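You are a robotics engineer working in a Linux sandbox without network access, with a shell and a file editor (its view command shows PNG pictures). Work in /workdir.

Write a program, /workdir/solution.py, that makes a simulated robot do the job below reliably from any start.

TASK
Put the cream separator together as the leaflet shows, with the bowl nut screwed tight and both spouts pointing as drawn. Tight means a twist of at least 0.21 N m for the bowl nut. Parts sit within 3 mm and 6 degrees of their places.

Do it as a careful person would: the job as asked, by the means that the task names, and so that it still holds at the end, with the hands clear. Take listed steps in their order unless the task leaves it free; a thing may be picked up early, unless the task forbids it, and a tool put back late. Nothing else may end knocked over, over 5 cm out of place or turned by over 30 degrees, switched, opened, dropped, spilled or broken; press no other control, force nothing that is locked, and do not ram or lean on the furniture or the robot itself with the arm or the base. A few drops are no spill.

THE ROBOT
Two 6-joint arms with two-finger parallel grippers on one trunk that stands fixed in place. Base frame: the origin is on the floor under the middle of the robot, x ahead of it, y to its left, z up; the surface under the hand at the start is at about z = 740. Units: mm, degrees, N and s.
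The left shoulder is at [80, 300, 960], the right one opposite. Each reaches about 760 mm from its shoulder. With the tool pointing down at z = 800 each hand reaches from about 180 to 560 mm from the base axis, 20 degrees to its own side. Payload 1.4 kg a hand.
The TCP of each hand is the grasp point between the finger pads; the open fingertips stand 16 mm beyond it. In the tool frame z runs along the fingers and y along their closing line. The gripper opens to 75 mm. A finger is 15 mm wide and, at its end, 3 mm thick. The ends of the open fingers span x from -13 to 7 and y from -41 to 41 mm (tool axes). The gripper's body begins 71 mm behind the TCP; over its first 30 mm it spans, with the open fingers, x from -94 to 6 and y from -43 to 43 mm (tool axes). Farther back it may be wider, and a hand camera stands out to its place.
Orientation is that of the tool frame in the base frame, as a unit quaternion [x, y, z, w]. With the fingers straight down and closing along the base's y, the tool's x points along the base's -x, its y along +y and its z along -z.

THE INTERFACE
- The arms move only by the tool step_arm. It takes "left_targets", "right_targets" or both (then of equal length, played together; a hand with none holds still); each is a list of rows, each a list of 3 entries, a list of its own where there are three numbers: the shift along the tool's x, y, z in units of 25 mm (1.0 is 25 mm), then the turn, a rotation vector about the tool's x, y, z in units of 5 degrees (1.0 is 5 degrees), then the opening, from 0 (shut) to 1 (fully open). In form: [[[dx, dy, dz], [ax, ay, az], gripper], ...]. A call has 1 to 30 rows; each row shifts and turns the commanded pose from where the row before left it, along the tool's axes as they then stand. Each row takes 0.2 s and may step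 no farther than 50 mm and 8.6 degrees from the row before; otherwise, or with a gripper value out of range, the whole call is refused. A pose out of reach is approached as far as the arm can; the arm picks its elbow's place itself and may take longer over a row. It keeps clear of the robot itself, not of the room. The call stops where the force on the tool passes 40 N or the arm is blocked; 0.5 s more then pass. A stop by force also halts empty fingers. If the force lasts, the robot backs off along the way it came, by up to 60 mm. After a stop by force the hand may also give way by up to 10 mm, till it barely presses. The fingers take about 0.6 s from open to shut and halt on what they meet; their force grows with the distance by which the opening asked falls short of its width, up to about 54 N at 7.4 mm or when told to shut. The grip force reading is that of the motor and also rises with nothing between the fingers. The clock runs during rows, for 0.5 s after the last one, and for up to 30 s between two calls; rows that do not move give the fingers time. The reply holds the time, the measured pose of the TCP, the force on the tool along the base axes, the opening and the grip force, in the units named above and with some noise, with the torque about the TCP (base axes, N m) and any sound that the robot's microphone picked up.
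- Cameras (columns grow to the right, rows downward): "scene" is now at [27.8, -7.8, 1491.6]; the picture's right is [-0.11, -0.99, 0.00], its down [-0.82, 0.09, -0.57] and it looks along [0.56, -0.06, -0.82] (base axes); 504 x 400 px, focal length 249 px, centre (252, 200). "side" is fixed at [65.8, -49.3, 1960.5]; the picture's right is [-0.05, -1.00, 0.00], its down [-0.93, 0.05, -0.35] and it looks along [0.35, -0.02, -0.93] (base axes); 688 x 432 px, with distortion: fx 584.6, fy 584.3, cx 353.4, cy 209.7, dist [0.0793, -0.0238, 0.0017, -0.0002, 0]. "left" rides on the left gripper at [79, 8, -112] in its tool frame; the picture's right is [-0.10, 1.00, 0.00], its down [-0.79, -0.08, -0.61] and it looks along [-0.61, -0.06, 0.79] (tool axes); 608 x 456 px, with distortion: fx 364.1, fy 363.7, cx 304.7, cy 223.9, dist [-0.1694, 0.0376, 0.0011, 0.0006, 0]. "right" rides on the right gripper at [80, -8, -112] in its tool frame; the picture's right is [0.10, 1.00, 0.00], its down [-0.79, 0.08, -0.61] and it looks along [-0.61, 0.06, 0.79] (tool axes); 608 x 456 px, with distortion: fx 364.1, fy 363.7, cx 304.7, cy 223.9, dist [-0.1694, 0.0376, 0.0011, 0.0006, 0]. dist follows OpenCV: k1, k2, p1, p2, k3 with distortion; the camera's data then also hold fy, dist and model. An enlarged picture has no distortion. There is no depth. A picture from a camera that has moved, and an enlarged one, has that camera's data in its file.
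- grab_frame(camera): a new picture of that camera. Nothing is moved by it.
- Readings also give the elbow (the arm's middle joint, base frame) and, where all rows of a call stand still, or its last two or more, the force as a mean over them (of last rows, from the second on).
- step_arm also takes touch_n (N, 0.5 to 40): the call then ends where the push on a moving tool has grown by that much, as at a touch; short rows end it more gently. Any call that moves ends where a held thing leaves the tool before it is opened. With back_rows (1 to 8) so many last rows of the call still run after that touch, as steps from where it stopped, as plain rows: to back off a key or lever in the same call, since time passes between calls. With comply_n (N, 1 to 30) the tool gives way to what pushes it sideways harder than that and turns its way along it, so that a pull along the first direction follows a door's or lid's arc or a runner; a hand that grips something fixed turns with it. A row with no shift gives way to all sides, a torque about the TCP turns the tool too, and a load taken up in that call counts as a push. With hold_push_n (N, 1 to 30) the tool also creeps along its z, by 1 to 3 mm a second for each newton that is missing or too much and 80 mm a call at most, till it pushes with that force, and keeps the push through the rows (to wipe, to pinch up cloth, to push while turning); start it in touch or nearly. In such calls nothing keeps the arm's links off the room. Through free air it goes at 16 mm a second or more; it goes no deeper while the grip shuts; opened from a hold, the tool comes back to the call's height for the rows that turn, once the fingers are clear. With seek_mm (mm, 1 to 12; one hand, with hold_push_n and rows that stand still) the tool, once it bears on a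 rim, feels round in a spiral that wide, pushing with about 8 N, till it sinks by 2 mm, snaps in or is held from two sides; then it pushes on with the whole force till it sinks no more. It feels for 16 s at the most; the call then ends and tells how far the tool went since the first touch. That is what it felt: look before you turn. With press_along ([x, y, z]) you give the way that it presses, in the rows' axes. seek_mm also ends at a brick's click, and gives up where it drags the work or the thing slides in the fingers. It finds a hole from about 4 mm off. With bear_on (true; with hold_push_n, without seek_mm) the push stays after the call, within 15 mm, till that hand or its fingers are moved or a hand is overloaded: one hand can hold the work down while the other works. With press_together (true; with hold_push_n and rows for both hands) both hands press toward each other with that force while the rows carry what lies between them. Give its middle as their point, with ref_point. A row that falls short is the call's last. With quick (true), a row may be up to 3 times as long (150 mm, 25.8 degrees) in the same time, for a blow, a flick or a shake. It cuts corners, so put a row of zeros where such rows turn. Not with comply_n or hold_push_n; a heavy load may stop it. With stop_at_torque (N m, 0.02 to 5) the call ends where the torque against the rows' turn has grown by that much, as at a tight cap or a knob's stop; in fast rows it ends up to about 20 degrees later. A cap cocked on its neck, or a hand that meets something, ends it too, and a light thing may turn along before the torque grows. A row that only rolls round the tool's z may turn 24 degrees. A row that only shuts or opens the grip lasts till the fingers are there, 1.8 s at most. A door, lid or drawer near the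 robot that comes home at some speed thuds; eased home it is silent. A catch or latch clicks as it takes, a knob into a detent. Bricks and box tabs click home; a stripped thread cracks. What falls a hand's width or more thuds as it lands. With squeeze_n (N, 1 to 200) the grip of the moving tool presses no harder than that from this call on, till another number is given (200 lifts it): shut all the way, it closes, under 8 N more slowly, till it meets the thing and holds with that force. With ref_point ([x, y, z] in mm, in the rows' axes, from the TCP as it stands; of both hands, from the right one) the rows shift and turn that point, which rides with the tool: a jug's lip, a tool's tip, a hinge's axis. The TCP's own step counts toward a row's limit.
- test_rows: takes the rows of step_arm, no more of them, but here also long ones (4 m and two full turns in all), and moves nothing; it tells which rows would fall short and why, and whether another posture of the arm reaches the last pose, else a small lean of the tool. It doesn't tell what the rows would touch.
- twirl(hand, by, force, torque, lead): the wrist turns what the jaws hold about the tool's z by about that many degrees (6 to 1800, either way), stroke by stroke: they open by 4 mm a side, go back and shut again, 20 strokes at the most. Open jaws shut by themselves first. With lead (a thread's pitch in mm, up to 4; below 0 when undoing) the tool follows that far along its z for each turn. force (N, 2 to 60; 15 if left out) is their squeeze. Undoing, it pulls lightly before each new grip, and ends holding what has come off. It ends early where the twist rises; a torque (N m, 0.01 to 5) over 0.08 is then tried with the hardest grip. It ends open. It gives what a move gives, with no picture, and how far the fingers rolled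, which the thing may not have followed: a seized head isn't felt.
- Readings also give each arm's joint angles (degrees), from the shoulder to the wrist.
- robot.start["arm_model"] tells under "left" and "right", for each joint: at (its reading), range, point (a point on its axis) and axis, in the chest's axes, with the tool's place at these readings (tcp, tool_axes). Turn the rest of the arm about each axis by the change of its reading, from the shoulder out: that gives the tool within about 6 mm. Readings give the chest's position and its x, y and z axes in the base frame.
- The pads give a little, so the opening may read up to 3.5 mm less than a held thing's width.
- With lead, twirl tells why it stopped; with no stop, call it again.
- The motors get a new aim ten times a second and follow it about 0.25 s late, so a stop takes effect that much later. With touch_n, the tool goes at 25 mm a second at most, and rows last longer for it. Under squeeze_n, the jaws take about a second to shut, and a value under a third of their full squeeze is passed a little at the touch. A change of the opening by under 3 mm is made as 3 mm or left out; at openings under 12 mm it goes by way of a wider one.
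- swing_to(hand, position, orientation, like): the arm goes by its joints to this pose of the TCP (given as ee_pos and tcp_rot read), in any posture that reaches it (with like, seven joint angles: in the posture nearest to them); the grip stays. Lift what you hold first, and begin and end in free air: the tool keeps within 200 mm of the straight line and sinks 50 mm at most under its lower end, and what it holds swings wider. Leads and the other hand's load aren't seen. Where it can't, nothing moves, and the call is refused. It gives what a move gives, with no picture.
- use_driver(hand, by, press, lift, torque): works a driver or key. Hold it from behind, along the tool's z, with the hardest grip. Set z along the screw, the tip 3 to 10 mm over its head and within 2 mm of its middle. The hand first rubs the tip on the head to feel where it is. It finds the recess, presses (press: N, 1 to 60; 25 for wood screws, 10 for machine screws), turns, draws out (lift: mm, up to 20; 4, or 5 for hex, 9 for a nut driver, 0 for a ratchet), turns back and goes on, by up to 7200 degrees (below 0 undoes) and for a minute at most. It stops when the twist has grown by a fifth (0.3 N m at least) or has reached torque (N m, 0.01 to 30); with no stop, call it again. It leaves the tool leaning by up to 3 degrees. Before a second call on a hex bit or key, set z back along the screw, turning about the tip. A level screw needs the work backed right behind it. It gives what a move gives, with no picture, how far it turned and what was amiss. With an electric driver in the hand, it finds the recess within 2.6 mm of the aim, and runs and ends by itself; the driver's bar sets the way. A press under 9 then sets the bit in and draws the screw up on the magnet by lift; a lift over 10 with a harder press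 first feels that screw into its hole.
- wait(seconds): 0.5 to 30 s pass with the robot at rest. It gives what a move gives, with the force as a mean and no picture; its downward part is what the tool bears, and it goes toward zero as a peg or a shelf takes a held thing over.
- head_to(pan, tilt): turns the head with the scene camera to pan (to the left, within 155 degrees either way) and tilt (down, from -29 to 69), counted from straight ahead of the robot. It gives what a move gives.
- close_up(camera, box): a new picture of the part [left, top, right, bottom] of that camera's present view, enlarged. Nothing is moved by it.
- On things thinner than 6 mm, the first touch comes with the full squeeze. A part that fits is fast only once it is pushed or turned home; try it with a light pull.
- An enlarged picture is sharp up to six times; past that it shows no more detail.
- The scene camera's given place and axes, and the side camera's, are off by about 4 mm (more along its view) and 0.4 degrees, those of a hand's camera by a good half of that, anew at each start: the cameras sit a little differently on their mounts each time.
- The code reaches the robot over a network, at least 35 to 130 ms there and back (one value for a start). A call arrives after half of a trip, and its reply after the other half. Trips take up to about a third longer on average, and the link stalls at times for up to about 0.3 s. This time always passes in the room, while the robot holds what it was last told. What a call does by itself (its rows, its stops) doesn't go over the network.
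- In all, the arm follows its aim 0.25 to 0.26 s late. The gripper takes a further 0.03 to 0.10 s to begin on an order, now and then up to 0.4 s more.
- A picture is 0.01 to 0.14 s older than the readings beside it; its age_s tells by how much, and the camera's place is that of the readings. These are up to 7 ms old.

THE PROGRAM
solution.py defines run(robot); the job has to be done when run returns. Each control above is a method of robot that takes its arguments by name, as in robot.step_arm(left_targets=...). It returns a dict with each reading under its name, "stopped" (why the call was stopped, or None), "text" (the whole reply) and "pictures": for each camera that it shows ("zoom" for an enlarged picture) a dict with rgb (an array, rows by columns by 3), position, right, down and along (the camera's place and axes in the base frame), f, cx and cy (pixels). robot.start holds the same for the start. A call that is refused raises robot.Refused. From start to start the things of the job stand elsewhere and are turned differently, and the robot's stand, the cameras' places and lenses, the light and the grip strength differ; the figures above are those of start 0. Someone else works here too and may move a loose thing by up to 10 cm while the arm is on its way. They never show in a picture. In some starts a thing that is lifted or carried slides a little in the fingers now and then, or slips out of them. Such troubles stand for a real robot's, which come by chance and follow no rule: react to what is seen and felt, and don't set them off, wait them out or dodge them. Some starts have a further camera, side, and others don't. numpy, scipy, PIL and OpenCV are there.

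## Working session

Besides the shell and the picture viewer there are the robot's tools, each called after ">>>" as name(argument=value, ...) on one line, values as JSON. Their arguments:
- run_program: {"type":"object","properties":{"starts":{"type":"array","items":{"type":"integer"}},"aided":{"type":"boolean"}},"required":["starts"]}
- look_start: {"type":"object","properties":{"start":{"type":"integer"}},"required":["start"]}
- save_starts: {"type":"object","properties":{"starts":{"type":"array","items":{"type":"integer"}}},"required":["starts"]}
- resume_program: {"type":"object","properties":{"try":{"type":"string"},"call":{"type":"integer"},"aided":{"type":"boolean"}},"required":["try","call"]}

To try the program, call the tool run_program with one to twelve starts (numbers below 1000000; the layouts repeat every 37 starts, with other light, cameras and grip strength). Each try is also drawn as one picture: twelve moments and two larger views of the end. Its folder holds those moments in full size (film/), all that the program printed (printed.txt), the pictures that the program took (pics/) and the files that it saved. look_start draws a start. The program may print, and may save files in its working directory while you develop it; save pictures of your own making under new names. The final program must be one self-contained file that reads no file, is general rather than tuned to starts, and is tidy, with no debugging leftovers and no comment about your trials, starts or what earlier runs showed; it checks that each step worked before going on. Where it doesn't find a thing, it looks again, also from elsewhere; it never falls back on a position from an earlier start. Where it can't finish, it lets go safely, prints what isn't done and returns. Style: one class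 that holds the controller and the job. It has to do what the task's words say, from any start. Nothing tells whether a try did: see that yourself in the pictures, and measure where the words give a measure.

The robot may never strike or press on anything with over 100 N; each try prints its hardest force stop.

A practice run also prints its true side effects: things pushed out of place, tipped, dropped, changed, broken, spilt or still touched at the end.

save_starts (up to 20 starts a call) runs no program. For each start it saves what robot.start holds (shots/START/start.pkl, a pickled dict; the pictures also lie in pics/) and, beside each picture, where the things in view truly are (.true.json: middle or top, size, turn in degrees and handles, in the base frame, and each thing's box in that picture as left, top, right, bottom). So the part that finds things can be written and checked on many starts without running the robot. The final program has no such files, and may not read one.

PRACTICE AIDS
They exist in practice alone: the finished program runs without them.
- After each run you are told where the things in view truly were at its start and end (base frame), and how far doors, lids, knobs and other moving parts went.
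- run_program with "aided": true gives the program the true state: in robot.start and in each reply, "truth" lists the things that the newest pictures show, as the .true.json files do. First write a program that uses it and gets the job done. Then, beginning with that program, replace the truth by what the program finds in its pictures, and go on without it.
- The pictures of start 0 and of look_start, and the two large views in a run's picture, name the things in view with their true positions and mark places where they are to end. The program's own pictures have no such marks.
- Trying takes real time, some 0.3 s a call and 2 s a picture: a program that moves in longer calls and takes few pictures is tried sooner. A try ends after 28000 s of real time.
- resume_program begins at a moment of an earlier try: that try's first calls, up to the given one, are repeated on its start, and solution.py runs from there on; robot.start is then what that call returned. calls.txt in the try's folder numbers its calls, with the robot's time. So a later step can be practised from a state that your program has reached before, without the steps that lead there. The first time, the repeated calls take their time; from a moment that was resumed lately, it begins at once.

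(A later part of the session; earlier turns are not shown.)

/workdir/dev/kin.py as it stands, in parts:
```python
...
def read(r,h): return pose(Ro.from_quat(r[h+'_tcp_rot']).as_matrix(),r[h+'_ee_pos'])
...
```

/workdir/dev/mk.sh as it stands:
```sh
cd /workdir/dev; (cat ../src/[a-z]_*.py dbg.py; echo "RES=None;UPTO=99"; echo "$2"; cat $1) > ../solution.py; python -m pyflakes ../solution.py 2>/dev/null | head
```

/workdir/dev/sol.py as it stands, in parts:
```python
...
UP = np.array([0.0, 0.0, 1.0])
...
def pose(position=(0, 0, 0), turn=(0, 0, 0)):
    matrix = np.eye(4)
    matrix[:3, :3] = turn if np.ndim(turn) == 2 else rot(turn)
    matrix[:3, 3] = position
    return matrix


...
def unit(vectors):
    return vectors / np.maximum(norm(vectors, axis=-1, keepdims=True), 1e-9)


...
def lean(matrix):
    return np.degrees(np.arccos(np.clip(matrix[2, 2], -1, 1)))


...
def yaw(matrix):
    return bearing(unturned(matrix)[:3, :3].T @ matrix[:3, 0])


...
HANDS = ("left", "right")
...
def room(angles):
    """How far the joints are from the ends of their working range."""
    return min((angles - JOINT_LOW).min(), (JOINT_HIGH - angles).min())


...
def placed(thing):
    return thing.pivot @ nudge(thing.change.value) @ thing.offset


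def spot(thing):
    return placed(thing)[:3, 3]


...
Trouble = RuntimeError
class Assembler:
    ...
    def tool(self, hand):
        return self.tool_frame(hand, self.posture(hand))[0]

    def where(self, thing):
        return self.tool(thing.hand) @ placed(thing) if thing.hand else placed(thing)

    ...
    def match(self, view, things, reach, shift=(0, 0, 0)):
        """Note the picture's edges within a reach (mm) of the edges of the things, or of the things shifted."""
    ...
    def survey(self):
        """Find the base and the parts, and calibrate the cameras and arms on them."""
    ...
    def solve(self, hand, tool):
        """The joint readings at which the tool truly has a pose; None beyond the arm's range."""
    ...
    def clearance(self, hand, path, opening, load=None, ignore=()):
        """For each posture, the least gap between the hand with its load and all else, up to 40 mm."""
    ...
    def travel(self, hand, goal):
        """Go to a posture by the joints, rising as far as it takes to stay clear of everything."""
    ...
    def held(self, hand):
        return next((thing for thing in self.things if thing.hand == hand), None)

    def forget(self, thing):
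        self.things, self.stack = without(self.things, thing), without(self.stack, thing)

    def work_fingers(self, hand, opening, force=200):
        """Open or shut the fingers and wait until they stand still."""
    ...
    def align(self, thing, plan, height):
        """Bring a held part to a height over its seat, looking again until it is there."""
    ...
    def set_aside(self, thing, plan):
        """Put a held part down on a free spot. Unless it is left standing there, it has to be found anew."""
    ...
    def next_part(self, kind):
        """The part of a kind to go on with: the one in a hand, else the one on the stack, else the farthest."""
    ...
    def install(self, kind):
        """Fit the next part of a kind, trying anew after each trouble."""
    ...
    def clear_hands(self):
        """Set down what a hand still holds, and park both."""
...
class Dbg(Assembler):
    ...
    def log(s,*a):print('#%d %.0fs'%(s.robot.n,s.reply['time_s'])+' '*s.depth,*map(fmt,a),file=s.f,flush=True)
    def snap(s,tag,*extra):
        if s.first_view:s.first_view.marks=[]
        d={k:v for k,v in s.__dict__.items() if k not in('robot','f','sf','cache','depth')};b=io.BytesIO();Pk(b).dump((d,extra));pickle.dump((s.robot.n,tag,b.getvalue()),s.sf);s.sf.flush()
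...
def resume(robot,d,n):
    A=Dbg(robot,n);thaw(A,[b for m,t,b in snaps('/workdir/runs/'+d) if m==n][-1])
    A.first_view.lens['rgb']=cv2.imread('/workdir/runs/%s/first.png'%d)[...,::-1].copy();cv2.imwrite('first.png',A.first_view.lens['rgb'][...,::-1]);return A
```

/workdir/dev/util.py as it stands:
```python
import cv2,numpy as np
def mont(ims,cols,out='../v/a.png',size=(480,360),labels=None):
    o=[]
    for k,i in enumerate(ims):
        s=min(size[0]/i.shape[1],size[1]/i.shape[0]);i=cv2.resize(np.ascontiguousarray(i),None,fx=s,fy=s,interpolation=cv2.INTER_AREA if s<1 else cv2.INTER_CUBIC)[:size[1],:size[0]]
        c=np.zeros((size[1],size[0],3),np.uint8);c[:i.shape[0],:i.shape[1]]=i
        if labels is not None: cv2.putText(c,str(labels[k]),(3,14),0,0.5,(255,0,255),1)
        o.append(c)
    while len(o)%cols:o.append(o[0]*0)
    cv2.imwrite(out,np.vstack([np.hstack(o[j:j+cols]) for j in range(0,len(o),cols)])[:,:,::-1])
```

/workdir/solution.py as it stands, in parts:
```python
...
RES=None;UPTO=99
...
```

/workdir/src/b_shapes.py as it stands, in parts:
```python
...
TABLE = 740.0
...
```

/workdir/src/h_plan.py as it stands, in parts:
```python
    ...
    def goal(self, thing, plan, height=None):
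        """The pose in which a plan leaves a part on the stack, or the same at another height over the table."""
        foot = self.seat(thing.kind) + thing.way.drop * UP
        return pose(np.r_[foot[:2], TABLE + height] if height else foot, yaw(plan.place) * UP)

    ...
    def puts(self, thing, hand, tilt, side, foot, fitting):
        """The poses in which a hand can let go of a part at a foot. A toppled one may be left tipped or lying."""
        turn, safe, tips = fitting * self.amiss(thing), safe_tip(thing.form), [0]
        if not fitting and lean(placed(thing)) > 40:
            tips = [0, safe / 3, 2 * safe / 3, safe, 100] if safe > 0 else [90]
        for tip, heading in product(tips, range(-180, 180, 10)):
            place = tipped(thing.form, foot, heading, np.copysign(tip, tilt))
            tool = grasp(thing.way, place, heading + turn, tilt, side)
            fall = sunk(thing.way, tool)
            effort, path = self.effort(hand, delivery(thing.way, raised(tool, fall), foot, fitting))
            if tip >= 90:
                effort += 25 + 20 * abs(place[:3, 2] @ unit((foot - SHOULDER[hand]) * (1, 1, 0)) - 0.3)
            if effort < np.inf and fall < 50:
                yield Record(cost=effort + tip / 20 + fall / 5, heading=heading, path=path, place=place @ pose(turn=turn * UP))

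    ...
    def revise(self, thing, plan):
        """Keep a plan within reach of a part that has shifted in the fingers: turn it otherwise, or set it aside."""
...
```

```bash
cd /workdir/dev; sed -i 's/(1, 1, 0)) - 0.3)/(1, 1, 0)) + 0.35)/' ../src/h_plan.py; cat > r4.py <<'E'
class Done(Exception):pass
class Sab(Dbg):
    def put_on(s,t,plan):
        h=t.hand
        if not s.dropped:
            s.dropped=True;T=s.tool(h);rng=s.rng
            for i in range(200):
                g=T.copy();g[:3,3]+=unit((spot(s.base)-T[:3,3])*(1,1,0))*rng.uniform(0,60)+np.r_[rng.normal(0,25,2),0];g[2,3]=max(g[2,3],TABLE+t.form.height+rng.uniform(45,85))
                g=g@pose(turn=(rng.uniform(-20,20),rng.choice([-1,1])*rng.uniform(*TILT),0));q=s.solve(h,g)
                if q is not None and room(q)>2 and s.clearance(h,[q],75,t)>15:break
            s.travel(h,q);s.log('SABOTAGE',t,s.where(t),lean(s.where(t)));s.forget(t);s.work_fingers(h,t.way.opening);s.snap('dropped',t.kind);raise Trouble('dropped')
        if FULL:return super().put_on(t,plan)
        s.travel(h,s.solve(h,s.goal(t,plan,t.way.stops[0]+10)@inv(placed(t))));s.align(t,plan,t.way.stops[0]);s.log('RECOVERED',t)
        p=Record(place=pose(s.home[:3,3],yaw(s.where(t))*UP),fitting=False)
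        try:s.revise(t,p);s.set_aside(t,p)
        except Trouble:s.forget(t);s.work_fingers(h,70)
        raise Done()
def run(robot):
    A=Sab(robot,RES[1] if RES else 0);kinds=list(KINDS)
    if RES:
        A.__dict__.update(resume(robot,*RES).__dict__)
    else:A.survey();A.rng=np.random.default_rng(int(spot(A.base)[0]*100))
    for i,k in enumerate(kinds):
        try:
            if not(RES and i==0):
                A.dropped=FULL and k=='disc' and i not in(3,6);A.tried=[];A.home=placed(A.next_part(k))
            A.install(k)
        except Done:pass
        except Exception:
            A.log('FAILED',k,traceback.format_exc()[-600:])
            if FULL:break
            for h in HANDS:
                if A.held(h):A.forget(A.held(h));A.work_fingers(h,70)
    A.clear_hands();A.snap('end')
E
sh mk.sh r4.py "FULL=False;TILT=(35,80);KINDS='disc neck ring cone hood bottom nut float plug'.split()"
```

```text
(no output)
```

>>> run_program(starts=[1,2], aided=true)

```text
start 1: the program ran to its end; ended at 5579 s after 2658 calls; force stops 0; side effects: none; picture: runs/025_start1/film.png
truly, at the start (base frame, mm): bowl bottom middle [500.0, -180.0, 780.0], turned -82.0 degrees; rubber ring middle [552.0, -318.0, 751.0], turned -103.0 degrees; distributor cone middle [652.0, -285.0, 759.0], turned 166.0 degrees; cone disc middle [330.0, -217.0, 768.0], turned -90.0 degrees; cone disc middle [330.0, -299.0, 768.0], turned -90.0 degrees; cone disc middle [330.0, -381.0, 768.0], turned -90.0 degrees; cone disc middle [329.0, -463.0, 768.0], turned -90.0 degrees; cone disc middle [412.0, -218.0, 768.0], turned -90.0 degrees; cone disc middle [412.0, -300.0, 768.0], turned -90.0 degrees; cone disc middle [411.0, -464.0, 768.0], turned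 -90.0 degrees; necked disc middle [412.0, -382.0, 773.0], turned -90.0 degrees; bowl hood middle [704.0, -66.0, 769.0], turned -152.0 degrees; milk spout middle [666.0, 166.0, 769.0], turned -36.0 degrees; cream spout middle [357.0, 379.0, 757.0], turned -86.0 degrees; float chamber middle [340.0, 194.0, 761.0], turned -113.0 degrees; float middle [486.0, 190.0, 753.0], turned -26.0 degrees
truly, at the end (base frame, mm): bowl bottom middle [481.0, 104.0, 761.0], turned 28.0 degrees; rubber ring middle [502.0, -19.0, 842.0], turned -121.0 degrees; distributor cone middle [501.0, -21.0, 870.0], turned -171.0 degrees; cone disc middle [330.0, -217.0, 768.0], turned -90.0 degrees; cone disc middle [330.0, -299.0, 768.0], turned -95.0 degrees; cone disc middle [329.0, -381.0, 768.0], turned -90.0 degrees; cone disc middle [329.0, -463.0, 768.0], turned -90.0 degrees; cone disc middle [404.0, -172.0, 754.0], turned -95.0 degrees; cone disc middle [502.0, -19.0, 845.0], turned -117.0 degrees; cone disc middle [411.0, -464.0, 768.0], turned -90.0 degrees; necked disc middle [485.0, 312.0, 751.0], turned -165.0 degrees; bowl hood middle [758.0, -26.0, 769.0], turned -152.0 degrees; milk spout middle [666.0, 166.0, 769.0], turned -36.0 degrees; cream spout middle [357.0, 379.0, 757.0], turned -86.0 degrees; float chamber middle [337.0, 193.0, 761.0], turned -112.0 degrees; float middle [485.0, 241.0, 753.0], turned -118.0 degrees

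start 2: the program ran to its end; ended at 3118 s after 1283 calls; force stops 1, the hardest at 40 N; side effects: none; picture: runs/025_start2/film.png
truly, at the start (base frame, mm): bowl bottom middle [542.0, -292.0, 780.0], turned -131.0 degrees; rubber ring middle [539.0, -139.0, 751.0], turned -121.0 degrees; distributor cone middle [407.0, -466.0, 759.0], turned 53.0 degrees; cone disc middle [310.0, -68.0, 768.0], turned -91.0 degrees; cone disc middle [309.0, -150.0, 768.0], turned -91.0 degrees; cone disc middle [308.0, -232.0, 768.0], turned -91.0 degrees; cone disc middle [307.0, -314.0, 768.0], turned -91.0 degrees; cone disc middle [392.0, -69.0, 768.0], turned -91.0 degrees; cone disc middle [391.0, -151.0, 768.0], turned -91.0 degrees; cone disc middle [389.0, -315.0, 768.0], turned -91.0 degrees; necked disc middle [390.0, -233.0, 773.0], turned -91.0 degrees; bowl hood middle [728.0, 6.0, 769.0], turned -11.0 degrees; milk spout middle [748.0, 192.0, 769.0], turned -15.0 degrees; cream spout middle [345.0, 435.0, 757.0], turned -77.0 degrees; float chamber middle [442.0, 214.0, 762.0], turned 85.0 degrees; float middle [620.0, -29.0, 753.0], turned 47.0 degrees
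truly, at the end (base frame, mm): bowl bottom middle [339.0, -484.0, 780.0], turned -123.0 degrees; rubber ring middle [509.0, 73.0, 847.0], turned -12.0 degrees; distributor cone middle [458.0, 73.0, 869.0], turned 174.0 degrees; cone disc middle [310.0, -68.0, 768.0], turned -91.0 degrees; cone disc middle [309.0, -150.0, 768.0], turned -92.0 degrees; cone disc middle [308.0, -232.0, 768.0], turned -91.0 degrees; cone disc middle [307.0, -314.0, 768.0], turned -91.0 degrees; cone disc middle [422.0, -67.0, 761.0], turned -89.0 degrees; cone disc middle [391.0, -151.0, 768.0], turned -91.0 degrees; cone disc middle [389.0, -315.0, 768.0], turned -91.0 degrees; necked disc middle [497.0, 77.0, 851.0], turned -156.0 degrees; bowl hood middle [697.0, -374.0, 771.0], turned 140.0 degrees; milk spout middle [748.0, 192.0, 769.0], turned -15.0 degrees; cream spout middle [345.0, 435.0, 757.0], turned -77.0 degrees; float chamber middle [442.0, 214.0, 762.0], turned 85.0 degrees; float middle [487.0, 78.0, 885.0], turned -21.0 degrees
```

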